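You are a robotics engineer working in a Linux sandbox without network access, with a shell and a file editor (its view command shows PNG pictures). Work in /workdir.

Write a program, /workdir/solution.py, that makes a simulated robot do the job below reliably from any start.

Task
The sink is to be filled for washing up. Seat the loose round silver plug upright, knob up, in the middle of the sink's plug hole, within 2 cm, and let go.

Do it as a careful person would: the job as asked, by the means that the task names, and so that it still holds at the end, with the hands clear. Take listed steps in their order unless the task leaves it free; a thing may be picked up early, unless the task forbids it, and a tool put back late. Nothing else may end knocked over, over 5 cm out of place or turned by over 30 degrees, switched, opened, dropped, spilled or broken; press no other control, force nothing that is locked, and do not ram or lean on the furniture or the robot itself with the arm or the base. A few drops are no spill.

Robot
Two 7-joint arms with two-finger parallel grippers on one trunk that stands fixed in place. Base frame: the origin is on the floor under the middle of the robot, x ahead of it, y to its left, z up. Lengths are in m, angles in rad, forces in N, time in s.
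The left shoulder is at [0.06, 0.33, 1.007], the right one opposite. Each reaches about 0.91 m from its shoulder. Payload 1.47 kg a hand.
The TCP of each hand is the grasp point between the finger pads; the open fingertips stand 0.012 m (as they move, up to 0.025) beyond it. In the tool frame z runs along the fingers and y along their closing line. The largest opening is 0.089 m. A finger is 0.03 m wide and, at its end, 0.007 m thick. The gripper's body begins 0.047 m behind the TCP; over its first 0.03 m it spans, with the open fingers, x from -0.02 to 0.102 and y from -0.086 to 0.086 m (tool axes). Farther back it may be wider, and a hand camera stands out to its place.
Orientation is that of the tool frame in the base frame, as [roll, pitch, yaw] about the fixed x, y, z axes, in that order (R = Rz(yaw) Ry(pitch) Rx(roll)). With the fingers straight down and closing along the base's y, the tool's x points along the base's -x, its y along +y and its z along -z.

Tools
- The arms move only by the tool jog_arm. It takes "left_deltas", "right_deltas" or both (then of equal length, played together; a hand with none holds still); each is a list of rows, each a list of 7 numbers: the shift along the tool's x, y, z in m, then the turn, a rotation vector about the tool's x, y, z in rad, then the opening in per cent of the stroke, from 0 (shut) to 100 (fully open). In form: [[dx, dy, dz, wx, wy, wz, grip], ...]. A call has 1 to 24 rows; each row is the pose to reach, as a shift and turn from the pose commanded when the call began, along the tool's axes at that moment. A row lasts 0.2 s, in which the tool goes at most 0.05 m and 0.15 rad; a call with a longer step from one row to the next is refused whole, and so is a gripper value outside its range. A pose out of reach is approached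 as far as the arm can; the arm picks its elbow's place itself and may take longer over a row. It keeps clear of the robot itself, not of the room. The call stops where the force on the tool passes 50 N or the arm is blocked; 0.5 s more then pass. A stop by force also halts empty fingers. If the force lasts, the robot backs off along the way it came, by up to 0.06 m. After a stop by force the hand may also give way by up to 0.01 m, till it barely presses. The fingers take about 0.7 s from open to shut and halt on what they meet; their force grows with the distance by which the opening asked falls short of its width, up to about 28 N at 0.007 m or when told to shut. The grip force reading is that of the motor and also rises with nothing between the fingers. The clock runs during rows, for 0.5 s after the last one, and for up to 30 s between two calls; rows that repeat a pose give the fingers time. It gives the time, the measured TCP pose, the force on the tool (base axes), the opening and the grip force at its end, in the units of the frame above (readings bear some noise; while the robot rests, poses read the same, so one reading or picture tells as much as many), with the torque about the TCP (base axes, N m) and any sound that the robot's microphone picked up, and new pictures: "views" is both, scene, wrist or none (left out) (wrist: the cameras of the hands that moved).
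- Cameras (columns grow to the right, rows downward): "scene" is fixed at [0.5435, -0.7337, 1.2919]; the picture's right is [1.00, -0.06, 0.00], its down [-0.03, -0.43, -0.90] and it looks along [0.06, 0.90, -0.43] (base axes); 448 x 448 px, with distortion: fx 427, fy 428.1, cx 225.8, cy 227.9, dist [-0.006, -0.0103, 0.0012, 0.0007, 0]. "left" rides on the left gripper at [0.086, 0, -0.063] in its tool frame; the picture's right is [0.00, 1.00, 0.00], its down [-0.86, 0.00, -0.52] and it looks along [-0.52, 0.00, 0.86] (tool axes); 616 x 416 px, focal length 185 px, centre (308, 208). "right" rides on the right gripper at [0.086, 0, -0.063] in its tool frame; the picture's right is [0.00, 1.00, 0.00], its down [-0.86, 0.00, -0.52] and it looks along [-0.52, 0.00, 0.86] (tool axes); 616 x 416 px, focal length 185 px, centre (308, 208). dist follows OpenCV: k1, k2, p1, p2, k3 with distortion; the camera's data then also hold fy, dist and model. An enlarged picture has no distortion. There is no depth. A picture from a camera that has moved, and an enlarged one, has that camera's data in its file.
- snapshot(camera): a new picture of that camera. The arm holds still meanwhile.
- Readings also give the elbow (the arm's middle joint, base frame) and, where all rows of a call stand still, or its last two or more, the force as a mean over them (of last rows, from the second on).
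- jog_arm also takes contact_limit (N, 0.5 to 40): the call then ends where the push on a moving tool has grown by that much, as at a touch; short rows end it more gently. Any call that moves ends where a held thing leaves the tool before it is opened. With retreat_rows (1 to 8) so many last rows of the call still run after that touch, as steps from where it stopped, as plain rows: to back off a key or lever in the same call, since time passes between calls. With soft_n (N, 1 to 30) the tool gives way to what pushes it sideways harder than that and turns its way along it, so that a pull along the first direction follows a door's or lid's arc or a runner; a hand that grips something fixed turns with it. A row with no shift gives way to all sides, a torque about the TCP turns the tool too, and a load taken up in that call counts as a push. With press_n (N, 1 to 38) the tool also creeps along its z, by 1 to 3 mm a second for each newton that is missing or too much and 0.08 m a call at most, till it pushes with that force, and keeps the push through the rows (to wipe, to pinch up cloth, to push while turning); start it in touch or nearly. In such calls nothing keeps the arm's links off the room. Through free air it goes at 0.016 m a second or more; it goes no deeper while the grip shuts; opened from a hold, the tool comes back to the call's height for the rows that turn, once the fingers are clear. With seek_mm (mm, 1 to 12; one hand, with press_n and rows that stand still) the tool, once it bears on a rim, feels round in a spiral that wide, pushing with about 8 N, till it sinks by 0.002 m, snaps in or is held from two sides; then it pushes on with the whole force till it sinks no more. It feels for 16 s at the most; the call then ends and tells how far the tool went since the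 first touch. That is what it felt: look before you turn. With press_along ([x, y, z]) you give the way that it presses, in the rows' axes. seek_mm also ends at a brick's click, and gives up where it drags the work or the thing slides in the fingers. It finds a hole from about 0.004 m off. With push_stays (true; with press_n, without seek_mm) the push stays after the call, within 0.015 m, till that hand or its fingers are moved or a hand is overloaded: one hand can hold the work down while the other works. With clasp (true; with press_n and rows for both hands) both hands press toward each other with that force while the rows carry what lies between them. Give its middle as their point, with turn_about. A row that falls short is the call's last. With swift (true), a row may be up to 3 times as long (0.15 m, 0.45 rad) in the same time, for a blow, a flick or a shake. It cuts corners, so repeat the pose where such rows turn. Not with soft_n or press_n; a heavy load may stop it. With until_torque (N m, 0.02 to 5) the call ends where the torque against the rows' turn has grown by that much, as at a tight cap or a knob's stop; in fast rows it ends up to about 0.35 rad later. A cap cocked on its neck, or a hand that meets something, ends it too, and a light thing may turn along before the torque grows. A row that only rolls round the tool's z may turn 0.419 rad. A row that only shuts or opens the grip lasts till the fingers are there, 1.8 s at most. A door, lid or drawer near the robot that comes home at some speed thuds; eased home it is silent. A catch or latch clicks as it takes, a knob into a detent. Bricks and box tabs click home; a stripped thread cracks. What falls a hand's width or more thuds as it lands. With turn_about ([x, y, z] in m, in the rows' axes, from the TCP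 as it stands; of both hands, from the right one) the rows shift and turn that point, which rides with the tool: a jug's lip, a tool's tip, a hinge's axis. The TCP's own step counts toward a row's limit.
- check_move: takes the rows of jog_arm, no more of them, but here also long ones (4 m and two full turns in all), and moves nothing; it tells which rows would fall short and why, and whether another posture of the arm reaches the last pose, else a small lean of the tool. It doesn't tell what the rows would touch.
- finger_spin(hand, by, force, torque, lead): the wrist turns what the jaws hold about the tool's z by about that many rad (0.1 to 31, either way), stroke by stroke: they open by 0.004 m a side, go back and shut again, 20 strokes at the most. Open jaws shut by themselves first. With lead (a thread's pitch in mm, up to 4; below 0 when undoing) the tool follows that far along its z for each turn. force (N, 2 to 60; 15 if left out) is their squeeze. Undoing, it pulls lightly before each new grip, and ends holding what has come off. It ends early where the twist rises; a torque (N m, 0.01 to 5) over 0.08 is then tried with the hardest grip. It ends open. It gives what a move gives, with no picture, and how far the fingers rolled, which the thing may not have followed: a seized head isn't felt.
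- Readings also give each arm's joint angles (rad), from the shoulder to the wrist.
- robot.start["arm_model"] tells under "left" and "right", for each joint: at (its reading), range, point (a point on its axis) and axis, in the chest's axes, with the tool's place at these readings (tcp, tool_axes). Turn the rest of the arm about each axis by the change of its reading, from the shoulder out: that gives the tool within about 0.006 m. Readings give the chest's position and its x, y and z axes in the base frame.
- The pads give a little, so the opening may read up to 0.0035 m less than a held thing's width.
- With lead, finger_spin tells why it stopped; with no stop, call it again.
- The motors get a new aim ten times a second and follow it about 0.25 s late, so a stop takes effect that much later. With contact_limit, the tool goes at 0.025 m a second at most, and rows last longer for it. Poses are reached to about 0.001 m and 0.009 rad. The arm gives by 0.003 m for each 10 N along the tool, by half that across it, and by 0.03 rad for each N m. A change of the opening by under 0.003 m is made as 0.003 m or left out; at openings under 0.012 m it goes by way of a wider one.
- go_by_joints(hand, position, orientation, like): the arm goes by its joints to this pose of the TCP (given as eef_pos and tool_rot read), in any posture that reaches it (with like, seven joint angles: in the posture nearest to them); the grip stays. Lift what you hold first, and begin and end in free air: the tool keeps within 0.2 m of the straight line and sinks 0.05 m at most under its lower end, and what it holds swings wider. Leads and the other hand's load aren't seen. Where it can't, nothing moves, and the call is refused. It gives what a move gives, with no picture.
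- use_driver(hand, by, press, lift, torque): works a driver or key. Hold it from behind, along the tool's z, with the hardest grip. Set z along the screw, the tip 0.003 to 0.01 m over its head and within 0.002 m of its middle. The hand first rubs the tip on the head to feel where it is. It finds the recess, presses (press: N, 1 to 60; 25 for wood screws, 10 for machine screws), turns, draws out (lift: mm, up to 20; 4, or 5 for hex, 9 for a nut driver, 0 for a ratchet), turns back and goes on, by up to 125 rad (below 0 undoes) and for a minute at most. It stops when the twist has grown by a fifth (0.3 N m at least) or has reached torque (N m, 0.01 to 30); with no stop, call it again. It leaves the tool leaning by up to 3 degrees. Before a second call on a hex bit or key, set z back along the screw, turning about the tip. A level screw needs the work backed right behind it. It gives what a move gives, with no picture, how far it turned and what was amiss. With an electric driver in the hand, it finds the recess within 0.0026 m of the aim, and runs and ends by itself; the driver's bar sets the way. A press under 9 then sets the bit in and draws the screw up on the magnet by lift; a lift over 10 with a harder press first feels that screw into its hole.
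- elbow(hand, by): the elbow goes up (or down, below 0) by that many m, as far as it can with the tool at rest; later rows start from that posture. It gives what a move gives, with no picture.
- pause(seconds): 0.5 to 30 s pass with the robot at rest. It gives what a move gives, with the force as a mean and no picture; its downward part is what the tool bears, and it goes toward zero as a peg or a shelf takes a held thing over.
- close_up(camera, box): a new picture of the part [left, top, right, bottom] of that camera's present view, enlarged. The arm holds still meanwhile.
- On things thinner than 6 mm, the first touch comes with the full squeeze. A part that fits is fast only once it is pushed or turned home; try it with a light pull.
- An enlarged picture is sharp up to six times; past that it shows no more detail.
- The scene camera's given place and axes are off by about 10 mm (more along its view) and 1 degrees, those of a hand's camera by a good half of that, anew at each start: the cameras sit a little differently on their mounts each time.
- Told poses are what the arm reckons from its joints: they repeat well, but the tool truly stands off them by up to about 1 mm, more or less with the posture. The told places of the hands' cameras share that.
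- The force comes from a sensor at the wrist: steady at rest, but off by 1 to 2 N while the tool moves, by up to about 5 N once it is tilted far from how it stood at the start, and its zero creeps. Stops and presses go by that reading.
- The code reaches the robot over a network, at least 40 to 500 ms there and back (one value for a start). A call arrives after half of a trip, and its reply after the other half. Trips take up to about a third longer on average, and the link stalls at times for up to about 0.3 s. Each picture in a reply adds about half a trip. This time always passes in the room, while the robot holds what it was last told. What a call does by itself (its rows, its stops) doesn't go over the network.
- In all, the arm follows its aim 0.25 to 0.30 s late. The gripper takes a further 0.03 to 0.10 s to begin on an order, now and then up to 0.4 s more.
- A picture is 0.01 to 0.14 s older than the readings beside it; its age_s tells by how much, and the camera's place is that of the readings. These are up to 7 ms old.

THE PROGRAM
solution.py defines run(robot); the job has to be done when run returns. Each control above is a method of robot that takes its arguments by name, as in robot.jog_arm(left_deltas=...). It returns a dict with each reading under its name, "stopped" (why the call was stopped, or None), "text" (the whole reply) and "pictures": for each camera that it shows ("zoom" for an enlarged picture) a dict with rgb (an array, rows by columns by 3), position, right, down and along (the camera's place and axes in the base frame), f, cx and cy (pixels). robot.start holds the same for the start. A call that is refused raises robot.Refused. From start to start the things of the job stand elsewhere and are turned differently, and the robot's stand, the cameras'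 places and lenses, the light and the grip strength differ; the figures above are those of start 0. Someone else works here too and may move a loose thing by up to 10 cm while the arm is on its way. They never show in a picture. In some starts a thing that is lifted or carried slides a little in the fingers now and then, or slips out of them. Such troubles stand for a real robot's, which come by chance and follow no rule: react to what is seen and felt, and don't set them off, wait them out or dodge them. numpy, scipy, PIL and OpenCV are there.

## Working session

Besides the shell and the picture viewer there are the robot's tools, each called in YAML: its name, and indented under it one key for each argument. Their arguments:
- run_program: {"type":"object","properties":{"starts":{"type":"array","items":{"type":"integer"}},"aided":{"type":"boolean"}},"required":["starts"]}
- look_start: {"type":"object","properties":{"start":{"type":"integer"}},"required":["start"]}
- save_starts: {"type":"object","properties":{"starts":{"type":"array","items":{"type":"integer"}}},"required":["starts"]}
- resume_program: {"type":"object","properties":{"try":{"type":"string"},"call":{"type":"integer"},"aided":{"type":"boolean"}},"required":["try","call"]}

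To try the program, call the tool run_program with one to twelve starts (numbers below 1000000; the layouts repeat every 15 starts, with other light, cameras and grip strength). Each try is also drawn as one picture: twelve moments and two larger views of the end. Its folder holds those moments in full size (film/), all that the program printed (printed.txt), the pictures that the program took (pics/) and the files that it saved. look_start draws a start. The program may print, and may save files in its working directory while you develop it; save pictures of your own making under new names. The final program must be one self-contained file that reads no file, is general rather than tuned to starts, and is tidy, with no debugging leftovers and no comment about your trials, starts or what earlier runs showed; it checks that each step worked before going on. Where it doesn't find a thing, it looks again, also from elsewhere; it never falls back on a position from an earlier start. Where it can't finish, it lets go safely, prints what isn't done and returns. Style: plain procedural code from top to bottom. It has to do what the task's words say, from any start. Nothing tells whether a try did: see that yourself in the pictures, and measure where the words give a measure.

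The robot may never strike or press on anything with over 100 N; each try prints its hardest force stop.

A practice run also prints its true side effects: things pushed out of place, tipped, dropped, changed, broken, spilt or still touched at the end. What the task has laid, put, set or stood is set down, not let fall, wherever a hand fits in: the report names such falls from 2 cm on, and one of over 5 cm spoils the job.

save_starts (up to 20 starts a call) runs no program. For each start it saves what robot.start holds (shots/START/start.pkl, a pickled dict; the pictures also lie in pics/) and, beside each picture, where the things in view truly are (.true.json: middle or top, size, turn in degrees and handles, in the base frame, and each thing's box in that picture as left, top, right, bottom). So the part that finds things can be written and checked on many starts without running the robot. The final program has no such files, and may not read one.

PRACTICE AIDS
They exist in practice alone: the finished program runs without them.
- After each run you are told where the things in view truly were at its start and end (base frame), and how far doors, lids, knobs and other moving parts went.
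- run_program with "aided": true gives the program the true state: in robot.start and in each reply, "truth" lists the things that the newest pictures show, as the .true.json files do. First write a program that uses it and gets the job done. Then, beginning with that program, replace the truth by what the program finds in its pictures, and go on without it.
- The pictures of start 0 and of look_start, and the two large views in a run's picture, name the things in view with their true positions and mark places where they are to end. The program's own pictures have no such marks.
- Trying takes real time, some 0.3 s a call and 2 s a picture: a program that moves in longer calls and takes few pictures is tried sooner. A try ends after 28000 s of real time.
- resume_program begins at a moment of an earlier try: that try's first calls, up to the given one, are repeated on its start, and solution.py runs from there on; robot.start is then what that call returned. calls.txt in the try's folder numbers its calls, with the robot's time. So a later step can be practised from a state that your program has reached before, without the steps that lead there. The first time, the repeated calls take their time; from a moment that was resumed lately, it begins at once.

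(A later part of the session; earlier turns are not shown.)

```bash
cd /workdir && cat core.py && cat log_tail.py && cat drop_tail.py && ls runs
```

```text
"""Seat the loose sink plug in the plug hole, knob up, with the right hand.

The hand is turned so that its camera rides on the far side and looks down.
Plug and plug hole are both found as stacks of level circles of known size.
The hand leans outward just enough to reach the bottom of the sink; it takes
the knob with that same lean, so that the plug arrives level.
"""
from types import SimpleNamespace

import cv2
import numpy as np
from scipy.ndimage import map_coordinates
from scipy.optimize import least_squares
from scipy.spatial.transform import Rotation

# Circles as (radius, height): over the hole's middle, and over the knob's middle.
HOLE = ((0.0457, 0.0), (0.0308, 0.0), (0.0205, 0.0005))
PLUG = ((0.0337, -0.0175), (0.0270, -0.0145), (0.0090, 0.003))
KNOB_WIDTH = 0.0205
KNOB_HEIGHT = 0.0235            # knob's middle over what the plug stands on
SINK_DEPTH = 0.175
SEATED_WITHIN = 0.008           # farther off than this, the plug is set again
ALLOWED_OFFSET = 0.02

GRIP_POINT = np.array([-0.005, 0.0, 0.018])     # the knob's place in the tool frame
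SHUT, AROUND_KNOB, AROUND_DISC, OPEN = 0, 40, 75, 100
REACH_MARGIN = 0.009            # keeps the elbow slightly bent
MAX_LEAN = np.radians(55)
MAX_LEAN_IN_SINK = np.radians(29)   # with more, the forearm comes down on the rim
TOUCH_N = 3
ATTEMPTS = 8

# Places in free air from which to look over the work area.
LOOKOUTS = ((0.62, -0.05, 1.10), (0.60, 0.06, 1.08), (0.70, -0.25, 1.08), (0.50, -0.15, 1.14))
HOLE_HEIGHTS = np.arange(0.66, 0.86, 0.015)
# The knob's heights over the hole: on the sink's floor, or on the worktop.
KNOB_LEVELS = KNOB_HEIGHT + np.r_[0.0, 0.008, SINK_DEPTH + np.array([-0.014, -0.006, 0.002])]
# Views of the hole that calibrate the camera: offset from the hole, heading, lean.
CALIBRATION_VIEWS = (((-0.11, 0.05, 0.26), -0.8, 0.35), ((-0.13, 0.0, 0.26), 0.1, 0.9),
                     ((-0.14, 0.0, 0.25), 0.1, 0.1), ((-0.10, -0.03, 0.26), 1.0, 0.4))

UP = np.array([0.0, 0.0, 1.0])
ANGLES = np.linspace(0, 2 * np.pi, 72, endpoint=False)
CIRCLE = np.stack([np.cos(ANGLES), np.sin(ANGLES), np.zeros_like(ANGLES)], axis=1)


class CannotFinish(Exception):
    """The job cannot go on; the message tells why."""


# ---------------------------------------------------------------- moving

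def tool_pose(bot, hand="right"):
    """Measured place of the grip point, and the tool's axes as columns."""
    axes = Rotation.from_euler("xyz", bot.now[hand + "_tool_rot"]).as_matrix()
    return np.array(bot.now[hand + "_eef_pos"]) + axes @ GRIP_POINT, axes


def hand_axes(heading, lean):
    """Fingers down, camera toward the heading, fingertips swung that way by the lean."""
    return Rotation.from_euler("yz", [-lean, heading]).as_matrix() @ np.diag([1.0, -1.0, -1.0])


def facing(bot, point, lean):
    """Hand axes that lean from the shoulder toward the point."""
    way = point - bot.shoulder
    return hand_axes(np.arctan2(way[1], way[0]), lean)


def lean_to_reach(bot, point):
    """The least lean with which the grip point gets to the point, or infinity."""
    for lean in np.arange(np.radians(10), MAX_LEAN, np.radians(0.5)):
        wrist = point + facing(bot, point, lean) @ bot.wrist_from_grip
        if np.linalg.norm(wrist - bot.shoulder) < bot.arm_length - REACH_MARGIN:
            return lean
    return np.inf


def move(bot, point, axes, grip, step=0.04, hand="right", **options):
    """Take the grip point straight to the point; False if the move was stopped."""
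    for _ in range(6):
        here, start = tool_pose(bot, hand)
        shift = start.T @ (point - axes @ GRIP_POINT - here) + GRIP_POINT
        turn = Rotation.from_matrix(start.T @ axes).as_rotvec()
        count = int(max(np.linalg.norm(shift) / step, np.linalg.norm(turn) / 0.13)) + 1
        rows = [[*(shift * k / count).tolist(), *(turn * k / count).tolist(), grip]
                for k in range(1, min(count, 24) + 1)]
        bot.now = bot.robot.jog_arm(**{hand + "_deltas": rows}, **options)
        if bot.now["stopped"]:
            return False
        if count <= 24:
            return True
    return False


def arrive(bot, point, axes, grip, within, **options):
    """Move, and correct once if need be; True if the grip point got that near."""
    for _ in range(2):
        if not move(bot, point, axes, grip, **options):
            return False
        if np.linalg.norm(tool_pose(bot)[0] - point) < within:
            return True
    return False


def set_grip(bot, grip):
    bot.now = bot.robot.jog_arm(right_deltas=[[0, 0, 0, 0, 0, 0, grip]] * 2)


def holds_knob(bot):
    return abs(bot.now["right_width"] - KNOB_WIDTH) < 0.004 and bot.now["right_grip_force"] > 5


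def lower_to_touch(bot, lowest, grip, step):
    """Go straight down in short rows; True if something was felt above that height."""
    here, axes = tool_pose(bot)
    return not move(bot, np.r_[here[:2], lowest], axes, grip, step, contact_limit=TOUCH_N)


# ---------------------------------------------------------------- seeing

def camera_axes(pic):
    return np.column_stack([pic["right"], pic["down"], pic["along"]])


def with_true_mount(pic, mount):
    """The picture with its camera shifted and turned by the mount's error."""
    told = camera_axes(pic)
    right, down, along = (told @ Rotation.from_rotvec(mount[3:]).as_matrix()).T
    return dict(pic, position=pic["position"] + told @ mount[:3], right=right, down=down, along=along)


def project(pic, points):
    """Pixels of points, as column + 1j * row."""
    local = (points - pic["position"]) @ camera_axes(pic)
    middle = complex(pic["cx"] - 0.5, pic["cy"] - 0.5)
    return middle + pic["f"] * (local[..., 0] + 1j * local[..., 1]) / local[..., 2]


def unproject(pic, column, row, depth):
    local = [(column + 0.5 - pic["cx"]) / pic["f"], (row + 0.5 - pic["cy"]) / pic["f"], 1.0]
    return pic["position"] + depth * (camera_axes(pic) @ local)


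def edge_field(pic):
    """Edge directions as complex numbers of doubled angle, so that neither the sign nor the
    strength of an edge matters: polished steel shows whatever it mirrors."""
    shade = cv2.GaussianBlur(np.log(pic["rgb"].astype(np.float32).mean(axis=2) + 20), (0, 0), 1.0)
    down, right = np.gradient(shade)
    slope = right + 1j * down
    return slope ** 2 / (np.abs(slope) ** 2 + 0.02 ** 2)


def circle_scores(pic, field, shape, places):
    """For each circle of the shape at each place: the share of it that runs along edges."""
    scores = []
    for radius, height in shape:
        pixels = project(pic, places[:, None] + radius * CIRCLE + height * UP)
        tangent = np.roll(pixels, 1, axis=1) - np.roll(pixels, -1, axis=1)
        edges = map_coordinates(field, [pixels.imag, pixels.real], order=1)
        scores.append(-(edges * np.conj(tangent / np.abs(tangent)) ** 2).real.mean(axis=1))
    return np.array(scores)


def fit_shape(pic, shape, guess, aside, above):
    """Where the shape fits best, at most about so far aside of and above or below the guess:
    the place, and the scores of its circles."""
    field = edge_field(pic)
    sight = guess - pic["position"]
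    pixels_per_m = pic["f"] / (sight @ pic["along"])
    directions = np.array([pic["right"], pic["down"], sight / 0.06])
    best, step, reach = guess, 0.002, int(np.ceil(aside / 0.002))
    while step > 0.0001:
        grid = np.mgrid[-reach:reach + 1, -reach:reach + 1, -5:6].reshape(3, -1).T
        places = best + step * grid @ directions
        places = places[np.abs(places[:, 2] - guess[2]) <= above]
        sigma = max(0.6, 0.45 * step * pixels_per_m)
        soft = cv2.GaussianBlur(field.real, (0, 0), sigma) + 1j * cv2.GaussianBlur(field.imag, (0, 0), sigma)
        scores = circle_scores(pic, soft, shape, places)
        winner = scores.mean(axis=0).argmax()
        best, step, reach = places[winner], step / 2.5, 4
    return best, scores[:, winner]


def candidates(pic, shape, heights):
    """The likeliest places of the shape at these heights, in a picture taken straight down."""
    field = edge_field(pic)
    peaks = []
    for depth in pic["position"][2] - heights:
        if depth < 0.1:
            continue
        radii = [pic["f"] * radius / (depth - height) for radius, height in shape[:2]]
        span = np.arange(-int(radii[0]) - 3, int(radii[0]) + 4)
        offset = span[None, :] + 1j * span[:, None]
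        bands = [np.exp(-(np.abs(offset) - radius) ** 2) for radius in radii]
        kernel = sum(band / band.sum() for band in bands) * np.exp(2j * np.angle(offset))
        match = cv2.filter2D(field.real, -1, kernel.real) + cv2.filter2D(field.imag, -1, kernel.imag)
        for _ in range(5):
            row, column = np.unravel_index(match.argmax(), match.shape)
            place = unproject(pic, column, row, depth - shape[0][1]) - shape[0][1] * UP
            score = match[row, column] + circle_scores(pic, field, shape[2:], place[None]).item()
            peaks.append((score, complex(column, row), place))
            cv2.circle(match, (int(column), int(row)), int(radii[0]), 0, -1)
    chosen = []
    for _, pixel, place in sorted(peaks, key=lambda peak: -peak[0]):
        apart = 0.5 * shape[0][0] * pic["f"] / (pic["position"][2] - place[2])
        if all(abs(pixel - other) > apart or abs(place[2] - spot[2]) > 0.1 for other, spot in chosen):
            chosen.append((pixel, place))
    return [place for _, place in chosen[:6]]


def measure(bot, shape, guess, aside, above):
    """Fit the shape in an enlarged picture round the guess: (place, picture), or None."""
    view = with_true_mount(bot.now["pictures"]["right"], bot.mount)
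    rows, columns = view["rgb"].shape[:2]
    depth = (guess - view["position"]) @ view["along"]
    if depth < 0.05:
        return None
    middle = project(view, guess)
    if not (0 < middle.real < columns and 0 < middle.imag < rows):
        return None
    half_high = int(np.clip(view["f"] * (shape[0][0] + aside + 0.012) / depth, rows / 12, rows / 2))
    half_wide = half_high * columns // rows
    column = int(np.clip(middle.real, half_wide, columns - half_wide))
    row = int(np.clip(middle.imag, half_high, rows - half_high))
    box = [column - half_wide, row - half_high, column + half_wide, row + half_high]
    pic = with_true_mount(bot.robot.close_up(camera="right", box=box)["pictures"]["zoom"], bot.mount)
    place, scores = fit_shape(pic, shape, guess, aside, above)
    return (place, pic) if scores.min() > 0.3 and scores.mean() > 0.45 else None


def search(bot, shape, heights, above, lookouts):
    """Look straight down from one lookout after another: (place, picture), or None."""
    for lookout in np.array(lookouts):
        if not move(bot, lookout, facing(bot, lookout, bot.look_down_lean), OPEN, views="wrist"):
            raise CannotFinish("the arm was stopped on its way to look")
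        for guess in candidates(with_true_mount(bot.now["pictures"]["right"], bot.mount), shape, heights):
            found = measure(bot, shape, guess, 0.008, above)
            if found:
                return found
    return None


# ---------------------------------------------------------------- the steps

def describe(robot):
    """The program's state, with the right arm's dimensions."""
    model = robot.start["arm_model"]["right"]
    shoulder, elbow, wrist = (np.array(model["point"][joint]) for joint in (1, 3, 5))
    bot = SimpleNamespace(robot=robot, now=robot.start, mount=np.zeros(6))
    bot.shoulder = robot.start["chest position"] + shoulder @ np.array(robot.start["chest axes"])
    bot.arm_length = np.linalg.norm(elbow - shoulder) + np.linalg.norm(wrist - elbow)
    back = np.array(model["tool_axes"]) @ (wrist - model["tcp"])
    bot.wrist_from_grip = np.array([-np.hypot(back[0], back[1]), 0.0, back[2]]) - GRIP_POINT
    bot.look_down_lean = np.arccos(robot.start["pictures"]["right"]["along"] @ tool_pose(bot)[1][:, 2])
    return bot


def make_ready(bot):
    """Park the left hand aside, and start the right one's half turn the way its wrist allows."""
    left, axes = tool_pose(bot, "left")
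    if left[1] < 0.4 and not move(bot, np.array([0.35, 0.42, left[2]]), axes, OPEN, hand="left"):
        raise CannotFinish("the left hand could not be moved aside")
    right, axes = tool_pose(bot)
    heading = np.arctan2(axes[1, 0], axes[0, 0])
    heading += np.clip(bot.now["right_joint angles"][6], -np.pi / 2, np.pi / 2)
    if not move(bot, np.array([0.45, right[1], 1.13]), hand_axes(heading, 0.0), OPEN):
        raise CannotFinish("the right hand could not be turned")


def fit_mount(sightings):
    """The camera mount's error and the hole's place that agree best with all sightings."""
    def misfit(unknowns):
        mount, hole = unknowns[:6], unknowns[6:]
        errors = [mount[:3] / 0.007, mount[3:] / 0.01]
        for place, pic in sightings:
            seen = (place - pic["position"]) @ camera_axes(pic)
            camera = with_true_mount(pic, mount)
            miss = (hole - camera["position"]) @ camera_axes(camera) - seen
            sight = seen / np.linalg.norm(seen)
            in_depth = (miss @ sight) * sight
            errors.append((miss - in_depth) / 0.0007 + in_depth / 0.002)
        return np.concatenate(errors)

    fit = least_squares(misfit, np.r_[np.zeros(6), sightings[0][0]], x_scale=0.01, loss="soft_l1", f_scale=2)
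    return fit.x[:6], fit.x[6:], np.median(np.abs(fit.fun[6:]))


def find_hole(bot):
    """Find the plug hole and, by viewing it with the hand turned various ways, calibrate the camera."""
    for first in range(len(LOOKOUTS)):
        found = search(bot, HOLE, HOLE_HEIGHTS, 0.09, LOOKOUTS[first:first + 1])
        if not found:
            continue
        sightings = [found]
        for offset, heading, lean in CALIBRATION_VIEWS:
            if not move(bot, found[0] + offset, hand_axes(heading, lean), OPEN, views="wrist"):
                raise CannotFinish("the arm was stopped over the sink")
            sighting = measure(bot, HOLE, found[0], 0.028, 0.04)
            if sighting:
                sightings.append(sighting)
        mount, hole, misfit = fit_mount(sightings)
        if len(sightings) >= 4 and misfit < 1.5:
            bot.mount = mount
            return hole
    raise CannotFinish("the plug hole was not found")


def in_sink(point, hole):
    return point[2] < hole[2] + SINK_DEPTH


def sink_entry(bot, hole):
    """The point over the sink through which the hand goes in and out."""
    inward = (bot.shoulder - hole) * [1, 1, 0]
    return hole + 0.05 * inward / np.linalg.norm(inward) + (SINK_DEPTH + 0.06) * UP


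def withdraw(bot, hole):
    """Raise the empty hand off its work and out of the sink."""
    here, axes = tool_pose(bot)
    clear = move(bot, here + 0.05 * UP, axes, AROUND_KNOB, 0.015)
    if clear and in_sink(here, hole):
        clear = move(bot, sink_entry(bot, hole), axes, AROUND_DISC, 0.03)
    if not clear:
        raise CannotFinish("the hand was stopped as it drew back")


def find_plug(bot, hole, expect_in_sink):
    """The knob's place, looked for first from where it is expected to show best."""
    over_sink = sink_entry(bot, hole) + 0.02 * UP
    sink_views = [over_sink, over_sink + [-0.04, 0.07, 0.0], over_sink + [-0.04, -0.07, 0.0]]
    lookouts = [*sink_views, *LOOKOUTS] if expect_in_sink else [*LOOKOUTS, *sink_views]
    found = search(bot, PLUG, hole[2] + KNOB_LEVELS, 0.02, lookouts)
    if not found:
        raise CannotFinish("the plug was not found standing knob up")
    return found[0]


def aim_at_knob(bot, knob, hole):
    """Bring the open fingers over the knob, measuring it anew at each stage.
    Gives the knob's place and the lean, or None if the plug is no longer there."""
    lean = max(lean_to_reach(bot, hole + KNOB_HEIGHT * UP), lean_to_reach(bot, knob + 0.025 * UP))
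    if lean > (MAX_LEAN_IN_SINK if in_sink(knob, hole) else MAX_LEAN):
        raise CannotFinish("the plug or its hole is out of reach")
    axes = facing(bot, knob, lean)
    if in_sink(knob, hole) and not move(bot, sink_entry(bot, hole), axes, AROUND_DISC):
        return None
    for stand_off in (0.07, 0.0):
        over = knob + 0.025 * UP + stand_off * (0.5 * UP - 0.5 * axes[:, 2])
        feel = {"contact_limit": 8} if in_sink(knob, hole) else {}
        if not move(bot, over, axes, AROUND_DISC, 0.03, views="wrist", **feel):
            return None
        found = measure(bot, PLUG, knob, 0.012, 0.015)
        if not found:
            return None
        knob = found[0]
    return knob, lean


def grip_knob(bot, knob, lean):
    """Lower the fingertips onto the disc, either side of the knob, and shut them."""
    axes = facing(bot, knob, lean)
    if not arrive(bot, knob + 0.004 * UP, axes, AROUND_KNOB, 0.002, step=0.006):
        return False
    if not lower_to_touch(bot, knob[2] - 0.014, AROUND_KNOB, 0.001):
        return False
    set_grip(bot, SHUT)
    if holds_knob(bot):
        return True
    set_grip(bot, AROUND_KNOB)
    return False


def carry(bot, knob, lean, hole):
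    """Take the held plug to just over the hole; False if it was lost on the way."""
    over_hole = hole + (KNOB_HEIGHT + 0.025) * UP
    taking, placing = facing(bot, knob, lean), facing(bot, hole, min(lean, MAX_LEAN_IN_SINK))
    if in_sink(knob, hole):
        legs = [(np.r_[knob[:2], over_hole[2]], taking, 0.01)]
    else:
        entry = sink_entry(bot, hole)
        legs = [(np.r_[knob[:2], max(entry[2], knob[2] + 0.03)], taking, 0.012), (entry, placing, 0.035)]
    for point, axes, step in legs + [(over_hole, placing, 0.03)]:
        unhindered = move(bot, point, axes, SHUT, step)
        if not holds_knob(bot):
            return False
        if not unhindered:
            raise CannotFinish("the arm was stopped while it carried the plug")
    arrive(bot, over_hole - 0.006 * UP, placing, SHUT, 0.002)
    return holds_knob(bot)


def set_down(bot, lowest):
    """Lower the held plug until it bears on something, then let go."""
    if not lower_to_touch(bot, lowest, SHUT, 0.0015) and holds_knob(bot):
        raise CannotFinish("no surface was felt under the plug")
    set_grip(bot, AROUND_KNOB)


def offset_from_seat(knob, hole):
    """How far the plug stands from the hole's middle; infinity if it is not down at the hole's level."""
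    if abs(knob[2] - hole[2] - KNOB_HEIGHT) > 0.012:
        return np.inf
    return np.linalg.norm((knob - hole)[:2])


def seat_plug(bot, hole):
    """Fetch and set the plug until it is seen in its seat; gives its distance from the middle."""
    expect_in_sink = False
    for attempt in range(ATTEMPTS + 1):
        knob = find_plug(bot, hole, expect_in_sink)
        offset = offset_from_seat(knob, hole)
        if offset < SEATED_WITHIN or attempt == ATTEMPTS:
            return offset
        aim = aim_at_knob(bot, knob, hole)
        if not aim:
            print("The plug is not where it was seen, or the way to it is blocked; looking again.")
        elif not grip_knob(bot, *aim):
            print("The fingers missed the knob; looking again.")
        elif not carry(bot, *aim, hole):
            print("The plug slipped from the fingers; looking again.")
        else:
            set_down(bot, hole[2] + KNOB_HEIGHT - 0.012)
        expect_in_sink = in_sink(tool_pose(bot)[0], hole)
        withdraw(bot, hole)


def let_go_safely(bot, hole):
    """Set down the plug if it is still held, and raise the hand if it is down at the work."""
    if holds_knob(bot):
        lower_to_touch(bot, hole[2], SHUT, 0.004)
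        set_grip(bot, AROUND_KNOB)
    if tool_pose(bot)[0][2] < sink_entry(bot, hole)[2]:
        withdraw(bot, hole)


def run(robot):
    bot = describe(robot)
    hole = None
    try:
        make_ready(bot)
        hole = find_hole(bot)
        offset = seat_plug(bot, hole)
        if offset < ALLOWED_OFFSET:
            print(f"Done: the plug stands knob up, {offset * 1000:.0f} mm from the middle of the plug hole.")
        else:
            print("Not done: the plug is not in the plug hole after several attempts.")
    except (CannotFinish, robot.Refused) as trouble:
        print(f"Not done: the plug is not seated, because {trouble}.")
        try:
            if hole is not None:
                let_go_safely(bot, hole)
        except (CannotFinish, robot.Refused) as further:
            print(f"The hand is not clear: {further}.")


_TXT=open('log.txt','w')
class _Spy:
    def __init__(s,r): s.r=r;s.start=r.start;s.Refused=r.Refused
    def __getattr__(s,n):
        def f(**k):
            o=getattr(s.r,n)(**k)
            if 'right_eef_pos' in o:
                ex=[l for l in o['text'].split('\n') if not l.startswith(('left_','right_','chest','t:','right joints','left joints'))]
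                print(n,len(k.get('right_deltas',[])),o['t'],o['right_eef_pos'],o['right_tool_rot'],'F',o['right_ft_force'],'w',o['right_width'],o['right_grip_force'],o['right_joint angles'],ex,file=_TXT,flush=True)
                if any('out of reach' in l for l in ex) or any('sound' in l or 'heard' in l for l in ex): print('NOTE',o['t'],str(ex)[:160])
            return o
        return f
def _wrap(name,show):
    g=globals()[name]
    def f(*a,**k):
        o=g(*a,**k);show(a,o);return o
    globals()[name]=f
def _m(a,o): print('measure',len(a[1]),a[2].round(3),None if o is None else o[0].round(4),file=_TXT,flush=True)
_wrap('measure',_m)
_wrap('fit_shape',lambda a,o:print('  fit',o[1].round(2),file=_TXT,flush=True))
_wrap('find_hole',lambda a,o:print('hole',o.round(4),end='; '))
_wrap('find_plug',lambda a,o:print('plug',o.round(4),end='; '))
_wrap('grip_knob',lambda a,o:print('grip',o,a[1].round(4),'dz %.1f lean %.1f'%((tool_pose(a[0])[0][2]-a[1][2])*1000,np.degrees(a[2])),a[0].now['right_width'],end='; '))
_wrap('carry',lambda a,o:print('carry',o,a[0].now['t'],'' if o else tool_pose(a[0])[0].round(3),end='; '))
_wrap('set_down',lambda a,o:print('seat dz %.1f'%((tool_pose(a[0])[0][2]-0.7635)*1000),end='; '))
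_run=run
def run(robot): _run(_Spy(robot))


_carry=carry;_n=[0]
def carry(bot,knob,lean,hole):
    _n[0]+=1
    if _n[0]>1: return _carry(bot,knob,lean,hole)
    p,R=tool_pose(bot);move(bot,p+0.045*UP,R,0,0.012)
    if not holds_knob(bot): _n[0]=0;return False
    move(bot,sink_entry(bot,hole)+[0,0.06,0],facing(bot,hole,lean),0);set_grip(bot,50);bot.robot.pause(seconds=1);return False
002_start9
003_start9
004_start1
004_start8
005_start0
005_start1
005_start2
005_start3
005_start4
005_start5
005_start6
005_start7
006_start5
007_start5
008_start10
008_start12
008_start8
008_start9
009_start11
009_start13
009_start14
009_start16
009_start17
009_start18
009_start20
009_start23
009_start24
009_start25
010_start13
010_start20
```

```bash
cd /workdir && cat core.py log_tail.py > solution.py
```

```text
(no output)
```

run_program:
  starts: [26,27,28,29,30,31,32,33,34,35,36,38]

```text
start 26: the program ran to its end; ended at 49 s after 32 calls; force stops 0; side effects: none; picture: runs/011_start26/film.png
truly, at the start (base frame, m): plug middle [0.655, 0.069, 0.925], turned 0.0 degrees; kitchen sink plug hole top [0.823, -0.225, 0.74], turned -90.0 degrees; microwave power dial middle [0.68, 0.326, 1.044], turned to 180.0 degrees (shut 0.0, open 180.0); microwave timer dial middle [0.68, 0.326, 0.947], turned to -0.0 degrees (shut 0.0, open 300.0)
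truly, at the end (base frame, m): plug middle [0.823, -0.224, 0.755], turned -28.0 degrees; kitchen sink plug hole top [0.823, -0.225, 0.74], turned -90.0 degrees; tap spout middle [0.989, -0.292, 1.182], turned to 60.0 degrees (shut 0.0, open 60.0); microwave power dial middle [0.68, 0.326, 1.044], turned to 180.0 degrees (shut 0.0, open 180.0); tub of dish soap middle [0.887, -0.605, 0.932], turned 0.0 degrees; microwave timer dial middle [0.68, 0.326, 0.947], turned to -0.0 degrees (shut 0.0, open 300.0); microwave door middle [0.708, 0.556, 0.991], turned to 0.0 degrees (shut 0.0, open 100.0)
truly, parts that move: microwave power dial turns from 0 (shut) to 180 (open) degrees: 180 at the start, 180 to 180 on the way, 180 at the end; microwave timer dial turns from 0 (shut) to 300 (open) degrees: -0 at the start, -0 to -0 on the way, -0 at the end; microwave door turns from 0 (shut) to 100 (open) degrees: 0 at the start, 0 to 0 on the way, 0 at the end; tap spout turns from 0 (shut) to 60 (open) degrees: 60 at the start, 60 to 60 on the way, 60 at the end; tap lever turns from 0 (shut) to 40 (open) degrees: 0 at the start, 0 to 0 on the way, 0 at the end
hole [ 0.8238 -0.2248  0.74  ]; plug [0.6552 0.0692 0.9328]; grip True [0.6575 0.069  0.9347] dz -5.1 lean 14.0 0.02; carry True 39.4 ; seat dz 1.0; plug [ 0.8241 -0.2243  0.7635]; Done: the plug stands knob up, 1 mm from the middle of the plug hole.

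start 27: the program ran to its end; ended at 55 s after 31 calls; force stops 0; side effects: none; picture: runs/011_start27/film.png
truly, at the start (base frame, m): plug middle [0.655, 0.069, 0.925], turned 0.0 degrees; kitchen sink plug hole top [0.823, -0.225, 0.74], turned -90.0 degrees; microwave power dial middle [0.68, 0.326, 1.044], turned to 180.0 degrees (shut 0.0, open 180.0)
truly, at the end (base frame, m): plug middle [0.824, -0.225, 0.755], turned -28.0 degrees; kitchen sink plug hole top [0.823, -0.225, 0.74], turned -90.0 degrees; tap spout middle [0.989, -0.292, 1.182], turned to 60.0 degrees (shut 0.0, open 60.0); tub of dish soap middle [0.753, -0.605, 0.932], turned 0.0 degrees; microwave power dial middle [0.68, 0.326, 1.044], turned to 180.0 degrees (shut 0.0, open 180.0); microwave timer dial middle [0.68, 0.326, 0.947], turned to -0.0 degrees (shut 0.0, open 300.0); microwave door middle [0.708, 0.556, 0.991], turned to 0.0 degrees (shut 0.0, open 100.0)
truly, parts that move: microwave power dial turns from 0 (shut) to 180 (open) degrees: 180 at the start, 180 to 180 on the way, 180 at the end; microwave timer dial turns from 0 (shut) to 300 (open) degrees: -0 at the start, -0 to -0 on the way, -0 at the end; microwave door turns from 0 (shut) to 100 (open) degrees: 0 at the start, 0 to 0 on the way, 0 at the end; tap spout turns from 0 (shut) to 60 (open) degrees: 60 at the start, 60 to 60 on the way, 60 at the end; tap lever turns from 0 (shut) to 40 (open) degrees: 0 at the start, 0 to 0 on the way, 0 at the end
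hole [ 0.824  -0.2246  0.7412]; plug [0.655  0.0691 0.9325]; grip True [0.6556 0.0692 0.935 ] dz -5.7 lean 14.0 0.0199; carry True 43.3 ; seat dz -4.8; plug [ 0.8234 -0.2241  0.768 ]; Done: the plug stands knob up, 1 mm from the middle of the plug hole.

start 28: the program ran to its end; ended at 61 s after 32 calls; force stops 0; side effects: none; picture: runs/011_start28/film.png
truly, at the start (base frame, m): plug middle [0.655, 0.069, 0.925], turned 0.0 degrees; kitchen sink plug hole top [0.823, -0.225, 0.74], turned -90.0 degrees; microwave power dial middle [0.68, 0.326, 1.044], turned to 180.0 degrees (shut 0.0, open 180.0); microwave timer dial middle [0.68, 0.326, 0.947], turned to -0.0 degrees (shut 0.0, open 300.0)
truly, at the end (base frame, m): plug middle [0.824, -0.226, 0.755], turned -28.0 degrees; kitchen sink plug hole top [0.823, -0.225, 0.74], turned -90.0 degrees; microwave power dial middle [0.68, 0.326, 1.044], turned to 180.0 degrees (shut 0.0, open 180.0); tub of dish soap middle [0.761, -0.605, 0.932], turned 0.0 degrees; microwave door middle [0.708, 0.556, 0.991], turned to 0.0 degrees (shut 0.0, open 100.0)
truly, parts that move: microwave power dial turns from 0 (shut) to 180 (open) degrees: 180 at the start, 180 to 180 on the way, 180 at the end; microwave timer dial turns from 0 (shut) to 300 (open) degrees: -0 at the start, -0 to -0 on the way, -0 at the end; microwave door turns from 0 (shut) to 100 (open) degrees: 0 at the start, 0 to 0 on the way, 0 at the end; tap lever turns from 0 (shut) to 40 (open) degrees: 0 at the start, 0 to 0 on the way, 0 at the end
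hole [ 0.8234 -0.2247  0.739 ]; plug [0.6546 0.0697 0.9316]; grip True [0.6552 0.0693 0.9337] dz -5.0 lean 13.5 0.02; carry True 48.7 ; seat dz -4.6; plug [ 0.8241 -0.2265  0.7624]; Done: the plug stands knob up, 2 mm from the middle of the plug hole.

start 29: the program ran to its end; ended at 52 s after 32 calls; force stops 0; side effects: none; picture: runs/011_start29/film.png
truly, at the start (base frame, m): plug middle [0.655, 0.069, 0.925], turned 0.0 degrees; kitchen sink plug hole top [0.823, -0.225, 0.74], turned -90.0 degrees; microwave power dial middle [0.68, 0.326, 1.044], turned to 180.0 degrees (shut 0.0, open 180.0)
truly, at the end (base frame, m): plug middle [0.823, -0.225, 0.754], turned -28.0 degrees; kitchen sink plug hole top [0.823, -0.225, 0.74], turned -90.0 degrees; tap spout middle [0.989, -0.292, 1.182], turned to 60.0 degrees (shut 0.0, open 60.0); tub of dish soap middle [0.761, -0.605, 0.932], turned 0.0 degrees; microwave power dial middle [0.68, 0.326, 1.044], turned to 180.0 degrees (shut 0.0, open 180.0); microwave timer dial middle [0.68, 0.326, 0.947], turned to -0.0 degrees (shut 0.0, open 300.0); microwave door middle [0.708, 0.556, 0.991], turned to 0.0 degrees (shut 0.0, open 100.0)
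truly, parts that move: microwave power dial turns from 0 (shut) to 180 (open) degrees: 180 at the start, 180 to 180 on the way, 180 at the end; microwave timer dial turns from 0 (shut) to 300 (open) degrees: -0 at the start, -0 to -0 on the way, -0 at the end; microwave door turns from 0 (shut) to 100 (open) degrees: 0 at the start, 0 to 0 on the way, 0 at the end; tap spout turns from 0 (shut) to 60 (open) degrees: 60 at the start, 60 to 60 on the way, 60 at the end; tap lever turns from 0 (shut) to 40 (open) degrees: 0 at the start, 0 to 0 on the way, 0 at the end
hole [ 0.8229 -0.2258  0.7386]; plug [0.6549 0.0686 0.9319]; grip True [0.656  0.0681 0.934 ] dz -5.3 lean 13.5 0.0199; carry True 42.2 ; seat dz 1.5; plug [ 0.8212 -0.225   0.7623]; Done: the plug stands knob up, 2 mm from the middle of the plug hole.

start 30: the program ran to its end; ended at 56 s after 32 calls; force stops 0; side effects: none; picture: runs/011_start30/film.png
truly, at the start (base frame, m): plug middle [0.655, 0.069, 0.925], turned 0.0 degrees; kitchen sink plug hole top [0.823, -0.225, 0.74], turned -90.0 degrees; microwave power dial middle [0.68, 0.326, 1.044], turned to 180.0 degrees (shut 0.0, open 180.0)
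truly, at the end (base frame, m): plug middle [0.824, -0.224, 0.754], turned -29.0 degrees; kitchen sink plug hole top [0.823, -0.225, 0.74], turned -90.0 degrees; tap spout middle [0.989, -0.292, 1.182], turned to 60.0 degrees (shut 0.0, open 60.0); tub of dish soap middle [0.745, -0.605, 0.932], turned 0.0 degrees; microwave timer dial middle [0.68, 0.326, 0.947], turned to -0.0 degrees (shut 0.0, open 300.0)
truly, parts that move: microwave power dial turns from 0 (shut) to 180 (open) degrees: 180 at the start, 180 to 180 on the way, 180 at the end; microwave timer dial turns from 0 (shut) to 300 (open) degrees: -0 at the start, -0 to -0 on the way, -0 at the end; tap spout turns from 0 (shut) to 60 (open) degrees: 60 at the start, 60 to 60 on the way, 60 at the end; tap lever turns from 0 (shut) to 40 (open) degrees: 0 at the start, 0 to 0 on the way, 0 at the end
hole [ 0.8232 -0.2242  0.74  ]; plug [0.6541 0.0698 0.9323]; grip True [0.6556 0.0698 0.935 ] dz -5.9 lean 13.5 0.0199; carry True 44.9 ; seat dz 6.2; plug [ 0.8228 -0.2236  0.7625]; Done: the plug stands knob up, 1 mm from the middle of the plug hole.

start 31: the program ran to its end; ended at 56 s after 32 calls; force stops 0; side effects: none; picture: runs/011_start31/film.png
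truly, at the start (base frame, m): plug middle [0.655, 0.019, 0.925], turned 0.0 degrees; kitchen sink plug hole top [0.823, -0.275, 0.74], turned -90.0 degrees; microwave power dial middle [0.68, 0.276, 1.044], turned to 180.0 degrees (shut 0.0, open 180.0); microwave timer dial middle [0.68, 0.276, 0.947], turned to -0.0 degrees (shut 0.0, open 300.0)
truly, at the end (base frame, m): plug middle [0.825, -0.276, 0.754], turned -30.0 degrees; kitchen sink plug hole top [0.823, -0.275, 0.74], turned -90.0 degrees; microwave power dial middle [0.68, 0.276, 1.044], turned to 180.0 degrees (shut 0.0, open 180.0); microwave door middle [0.708, 0.506, 0.991], turned to 0.0 degrees (shut 0.0, open 100.0); microwave timer dial middle [0.68, 0.276, 0.947], turned to -0.0 degrees (shut 0.0, open 300.0)
truly, parts that move: microwave power dial turns from 0 (shut) to 180 (open) degrees: 180 at the start, 180 to 180 on the way, 180 at the end; microwave timer dial turns from 0 (shut) to 300 (open) degrees: -0 at the start, -0 to -0 on the way, -0 at the end; microwave door turns from 0 (shut) to 100 (open) degrees: 0 at the start, 0 to 0 on the way, 0 at the end; tap spout turns from 0 (shut) to 60 (open) degrees: 60 at the start, 60 to 60 on the way, 60 at the end; tap lever turns from 0 (shut) to 40 (open) degrees: 0 at the start, 0 to 0 on the way, 0 at the end
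hole [ 0.8236 -0.2754  0.7405]; plug [0.6554 0.0188 0.9332]; grip True [0.6561 0.0179 0.9342] dz -4.1 lean 12.5 0.0203; carry True 44.2 ; seat dz -4.7; plug [ 0.8248 -0.2764  0.7622]; Done: the plug stands knob up, 1 mm from the middle of the plug hole.

start 32: the program ran to its end; ended at 69 s after 44 calls; force stops 0; side effects: none; picture: runs/011_start32/film.png
truly, at the start (base frame, m): plug middle [0.655, 0.069, 0.925], turned 0.0 degrees; kitchen sink plug hole top [0.823, -0.225, 0.74], turned -90.0 degrees; microwave power dial middle [0.68, 0.326, 1.044], turned to 180.0 degrees (shut 0.0, open 180.0); microwave timer dial middle [0.68, 0.326, 0.947], turned to -0.0 degrees (shut 0.0, open 300.0)
truly, at the end (base frame, m): plug middle [0.823, -0.226, 0.754], turned -28.0 degrees; kitchen sink plug hole top [0.823, -0.225, 0.74], turned -90.0 degrees; microwave power dial middle [0.68, 0.326, 1.044], turned to 180.0 degrees (shut 0.0, open 180.0); tub of dish soap middle [0.747, -0.605, 0.932], turned 0.0 degrees; microwave timer dial middle [0.68, 0.326, 0.947], turned to -0.0 degrees (shut 0.0, open 300.0); microwave door middle [0.708, 0.556, 0.991], turned to 0.0 degrees (shut 0.0, open 100.0)
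truly, parts that move: microwave power dial turns from 0 (shut) to 180 (open) degrees: 180 at the start, 180 to 180 on the way, 180 at the end; microwave timer dial turns from 0 (shut) to 300 (open) degrees: -0 at the start, -0 to -0 on the way, -0 at the end; microwave door turns from 0 (shut) to 100 (open) degrees: 0 at the start, 0 to 0 on the way, 0 at the end; tap spout turns from 0 (shut) to 60 (open) degrees: 60 at the start, 60 to 60 on the way, 60 at the end; tap lever turns from 0 (shut) to 40 (open) degrees: 0 at the start, 0 to 0 on the way, 0 at the end
hole [ 0.8237 -0.2229  0.7401]; plug [0.6539 0.0714 0.9329]; grip True [0.6558 0.071  0.9358] dz -5.6 lean 14.0 0.02; carry False 35.5 [0.656 0.07  0.973]; The plug slipped from the fingers; looking again.
plug [0.6607 0.0728 0.9324]; grip True [0.6625 0.0717 0.936 ] dz -5.9 lean 14.0 0.02; carry True 58.9 ; seat dz 1.6; plug [ 0.8225 -0.2227  0.77  ]; Done: the plug stands knob up, 1 mm from the middle of the plug hole.

start 33: the program ran to its end; ended at 49 s after 31 calls; force stops 0; side effects: none; picture: runs/011_start33/film.png
truly, at the start (base frame, m): plug middle [0.655, 0.019, 0.925], turned 0.0 degrees; kitchen sink plug hole top [0.823, -0.275, 0.74], turned -90.0 degrees; microwave door middle [0.708, 0.506, 0.991], turned to 0.0 degrees (shut 0.0, open 100.0); microwave power dial middle [0.68, 0.276, 1.044], turned to 180.0 degrees (shut 0.0, open 180.0)
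truly, at the end (base frame, m): plug middle [0.824, -0.275, 0.755], turned -29.0 degrees; kitchen sink plug hole top [0.823, -0.275, 0.74], turned -90.0 degrees; tap lever middle [1.028, -0.335, 0.982], turned to 0.0 degrees (shut 0.0, open 40.0); tap spout middle [0.989, -0.342, 1.182], turned to 60.0 degrees (shut 0.0, open 60.0); microwave door middle [0.708, 0.506, 0.991], turned to 0.0 degrees (shut 0.0, open 100.0); microwave power dial middle [0.68, 0.276, 1.044], turned to 180.0 degrees (shut 0.0, open 180.0)
truly, parts that move: microwave door turns from 0 (shut) to 100 (open) degrees: 0 at the start, 0 to 0 on the way, 0 at the end; microwave power dial turns from 0 (shut) to 180 (open) degrees: 180 at the start, 180 to 180 on the way, 180 at the end; microwave timer dial turns from 0 (shut) to 300 (open) degrees: -0 at the start, -0 to -0 on the way, -0 at the end; tap lever turns from 0 (shut) to 40 (open) degrees: 0 at the start, 0 to 0 on the way, 0 at the end; tap spout turns from 0 (shut) to 60 (open) degrees: 60 at the start, 60 to 60 on the way, 60 at the end
hole [ 0.8249 -0.2752  0.7416]; plug [0.6558 0.0191 0.9344]; grip True [0.6572 0.0197 0.9362] dz -5.7 lean 13.0 0.0204; carry True 38.3 ; seat dz -3.2; plug [ 0.8241 -0.2754  0.7715]; Done: the plug stands knob up, 1 mm from the middle of the plug hole.

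start 34: the program ran to its end; ended at 50 s after 31 calls; force stops 0; side effects: none; picture: runs/011_start34/film.png
truly, at the start (base frame, m): plug middle [0.655, 0.019, 0.925], turned 0.0 degrees; kitchen sink plug hole top [0.823, -0.275, 0.74], turned -90.0 degrees; microwave power dial middle [0.68, 0.276, 1.044], turned to 180.0 degrees (shut 0.0, open 180.0); microwave timer dial middle [0.68, 0.276, 0.947], turned to -0.0 degrees (shut 0.0, open 300.0)
truly, at the end (base frame, m): plug middle [0.82, -0.276, 0.754], turned -32.0 degrees; kitchen sink plug hole top [0.823, -0.275, 0.74], turned -90.0 degrees; tap spout middle [0.989, -0.342, 1.182], turned to 60.0 degrees (shut 0.0, open 60.0); microwave power dial middle [0.68, 0.276, 1.044], turned to 180.0 degrees (shut 0.0, open 180.0); tub of dish soap middle [0.896, -0.655, 0.932], turned 0.0 degrees; microwave door middle [0.708, 0.506, 0.991], turned to 0.0 degrees (shut 0.0, open 100.0); microwave timer dial middle [0.68, 0.276, 0.947], turned to -0.0 degrees (shut 0.0, open 300.0)
truly, parts that move: microwave power dial turns from 0 (shut) to 180 (open) degrees: 180 at the start, 180 to 180 on the way, 180 at the end; microwave timer dial turns from 0 (shut) to 300 (open) degrees: -0 at the start, -0 to -0 on the way, -0 at the end; microwave door turns from 0 (shut) to 100 (open) degrees: 0 at the start, 0 to 0 on the way, 0 at the end; tap spout turns from 0 (shut) to 60 (open) degrees: 60 at the start, 60 to 60 on the way, 60 at the end; tap lever turns from 0 (shut) to 40 (open) degrees: 0 at the start, 0 to 0 on the way, 0 at the end
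hole [ 0.8229 -0.2738  0.7395]; plug [0.6542 0.0203 0.9313]; grip True [0.6561 0.021  0.9344] dz -5.1 lean 12.5 0.0203; carry True 40.9 ; seat dz -0.7; plug [ 0.8187 -0.2749  0.7606]; Done: the plug stands knob up, 4 mm from the middle of the plug hole.

start 35: the program ran to its end; ended at 71 s after 32 calls; force stops 0; side effects: none; picture: runs/011_start35/film.png
truly, at the start (base frame, m): plug middle [0.705, 0.069, 0.925], turned 0.0 degrees; kitchen sink plug hole top [0.873, -0.225, 0.74], turned -90.0 degrees; microwave power dial middle [0.73, 0.326, 1.044], turned to 180.0 degrees (shut 0.0, open 180.0); microwave timer dial middle [0.73, 0.326, 0.947], turned to -0.0 degrees (shut 0.0, open 300.0)
truly, at the end (base frame, m): plug middle [0.874, -0.225, 0.755], turned -25.0 degrees; kitchen sink plug hole top [0.873, -0.225, 0.74], turned -90.0 degrees; microwave power dial middle [0.73, 0.326, 1.044], turned to 180.0 degrees (shut 0.0, open 180.0); microwave timer dial middle [0.73, 0.326, 0.947], turned to -0.0 degrees (shut 0.0, open 300.0)
truly, parts that move: microwave power dial turns from 0 (shut) to 180 (open) degrees: 180 at the start, 180 to 180 on the way, 180 at the end; microwave timer dial turns from 0 (shut) to 300 (open) degrees: -0 at the start, -0 to -0 on the way, -0 at the end; tap lever turns from 0 (shut) to 40 (open) degrees: 0 at the start, 0 to 0 on the way, 0 at the end
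hole [ 0.8742 -0.2255  0.7402]; plug [0.7069 0.0702 0.9295]; grip True [0.7059 0.0696 0.9337] dz -2.5 lean 27.0 0.0204; carry True 57.0 ; seat dz -2.9; plug [ 0.8737 -0.2255  0.7631]; Done: the plug stands knob up, 0 mm from the middle of the plug hole.

start 36: the program ran to its end; ended at 78 s after 73 calls; force stops 0; side effects: wash sink drain1 plug tipped; wash sink drain1 plug was dropped, not set down; picture: runs/011_start36/film.png
truly, at the start (base frame, m): plug middle [0.655, 0.069, 0.925], turned 0.0 degrees; kitchen sink plug hole top [0.823, -0.225, 0.74], turned -90.0 degrees; microwave power dial middle [0.68, 0.326, 1.044], turned to 180.0 degrees (shut 0.0, open 180.0); microwave timer dial middle [0.68, 0.326, 0.947], turned to -0.0 degrees (shut 0.0, open 300.0)
truly, at the end (base frame, m): plug middle [0.694, -0.081, 0.753], turned 115.0 degrees; kitchen sink plug hole top [0.823, -0.225, 0.74], turned -90.0 degrees; tap spout middle [0.989, -0.292, 1.182], turned to 60.0 degrees (shut 0.0, open 60.0); tub of dish soap middle [0.851, -0.605, 0.932], turned 0.0 degrees; microwave power dial middle [0.68, 0.326, 1.044], turned to 180.0 degrees (shut 0.0, open 180.0); sponge middle [0.628, -0.69, 0.926]; microwave timer dial middle [0.68, 0.326, 0.947], turned to -0.0 degrees (shut 0.0, open 300.0); microwave door middle [0.708, 0.556, 0.991], turned to 0.0 degrees (shut 0.0, open 100.0)
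truly, parts that move: microwave power dial turns from 0 (shut) to 180 (open) degrees: 180 at the start, 180 to 180 on the way, 180 at the end; microwave timer dial turns from 0 (shut) to 300 (open) degrees: -0 at the start, -0 to -0 on the way, -0 at the end; microwave door turns from 0 (shut) to 100 (open) degrees: 0 at the start, 0 to 0 on the way, 0 at the end; tap spout turns from 0 (shut) to 60 (open) degrees: 60 at the start, 60 to 60 on the way, 60 at the end; tap lever turns from 0 (shut) to 40 (open) degrees: 0 at the start, 0 to 0 on the way, 0 at the end
hole [ 0.8231 -0.2247  0.7403]; plug [0.6545 0.0695 0.9315]; grip True [0.6543 0.0689 0.9346] dz -5.2 lean 13.5 0.0199; NOTE 40.1 ['heard: thud', 'stopped in row 8 (right hand): the held thing left the tool; the commanded pose is now the measured one']
carry False 40.1 [ 0.739 -0.143  0.975]; The plug slipped from the fingers; looking again.
Not done: the plug is not seated, because the plug was not found standing knob up.

start 38: the program ran to its end; ended at 60 s after 34 calls; force stops 0; side effects: none; picture: runs/011_start38/film.png
truly, at the start (base frame, m): plug middle [0.705, 0.069, 0.925], turned 0.0 degrees; kitchen sink plug hole top [0.873, -0.225, 0.74], turned -90.0 degrees; microwave power dial middle [0.73, 0.326, 1.044], turned to 180.0 degrees (shut 0.0, open 180.0)
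truly, at the end (base frame, m): plug middle [0.875, -0.226, 0.755], turned -27.0 degrees; kitchen sink plug hole top [0.873, -0.225, 0.74], turned -90.0 degrees; tap spout middle [1.039, -0.292, 1.182], turned to 60.0 degrees (shut 0.0, open 60.0)
truly, parts that move: microwave power dial turns from 0 (shut) to 180 (open) degrees: 180 at the start, 180 to 180 on the way, 180 at the end; microwave timer dial turns from 0 (shut) to 300 (open) degrees: -0 at the start, -0 to -0 on the way, -0 at the end; tap spout turns from 0 (shut) to 60 (open) degrees: 60 at the start, 60 to 60 on the way, 60 at the end; tap lever turns from 0 (shut) to 40 (open) degrees: 0 at the start, 0 to 0 on the way, 0 at the end
hole [ 0.8741 -0.2249  0.7398]; plug [0.7066 0.0706 0.9303]; grip True [0.7055 0.0688 0.9342] dz -3.9 lean 27.0 0.0204; carry True 47.9 ; seat dz -3.8; plug [ 0.8741 -0.2249  0.7671]; Done: the plug stands knob up, 0 mm from the middle of the plug hole.
```

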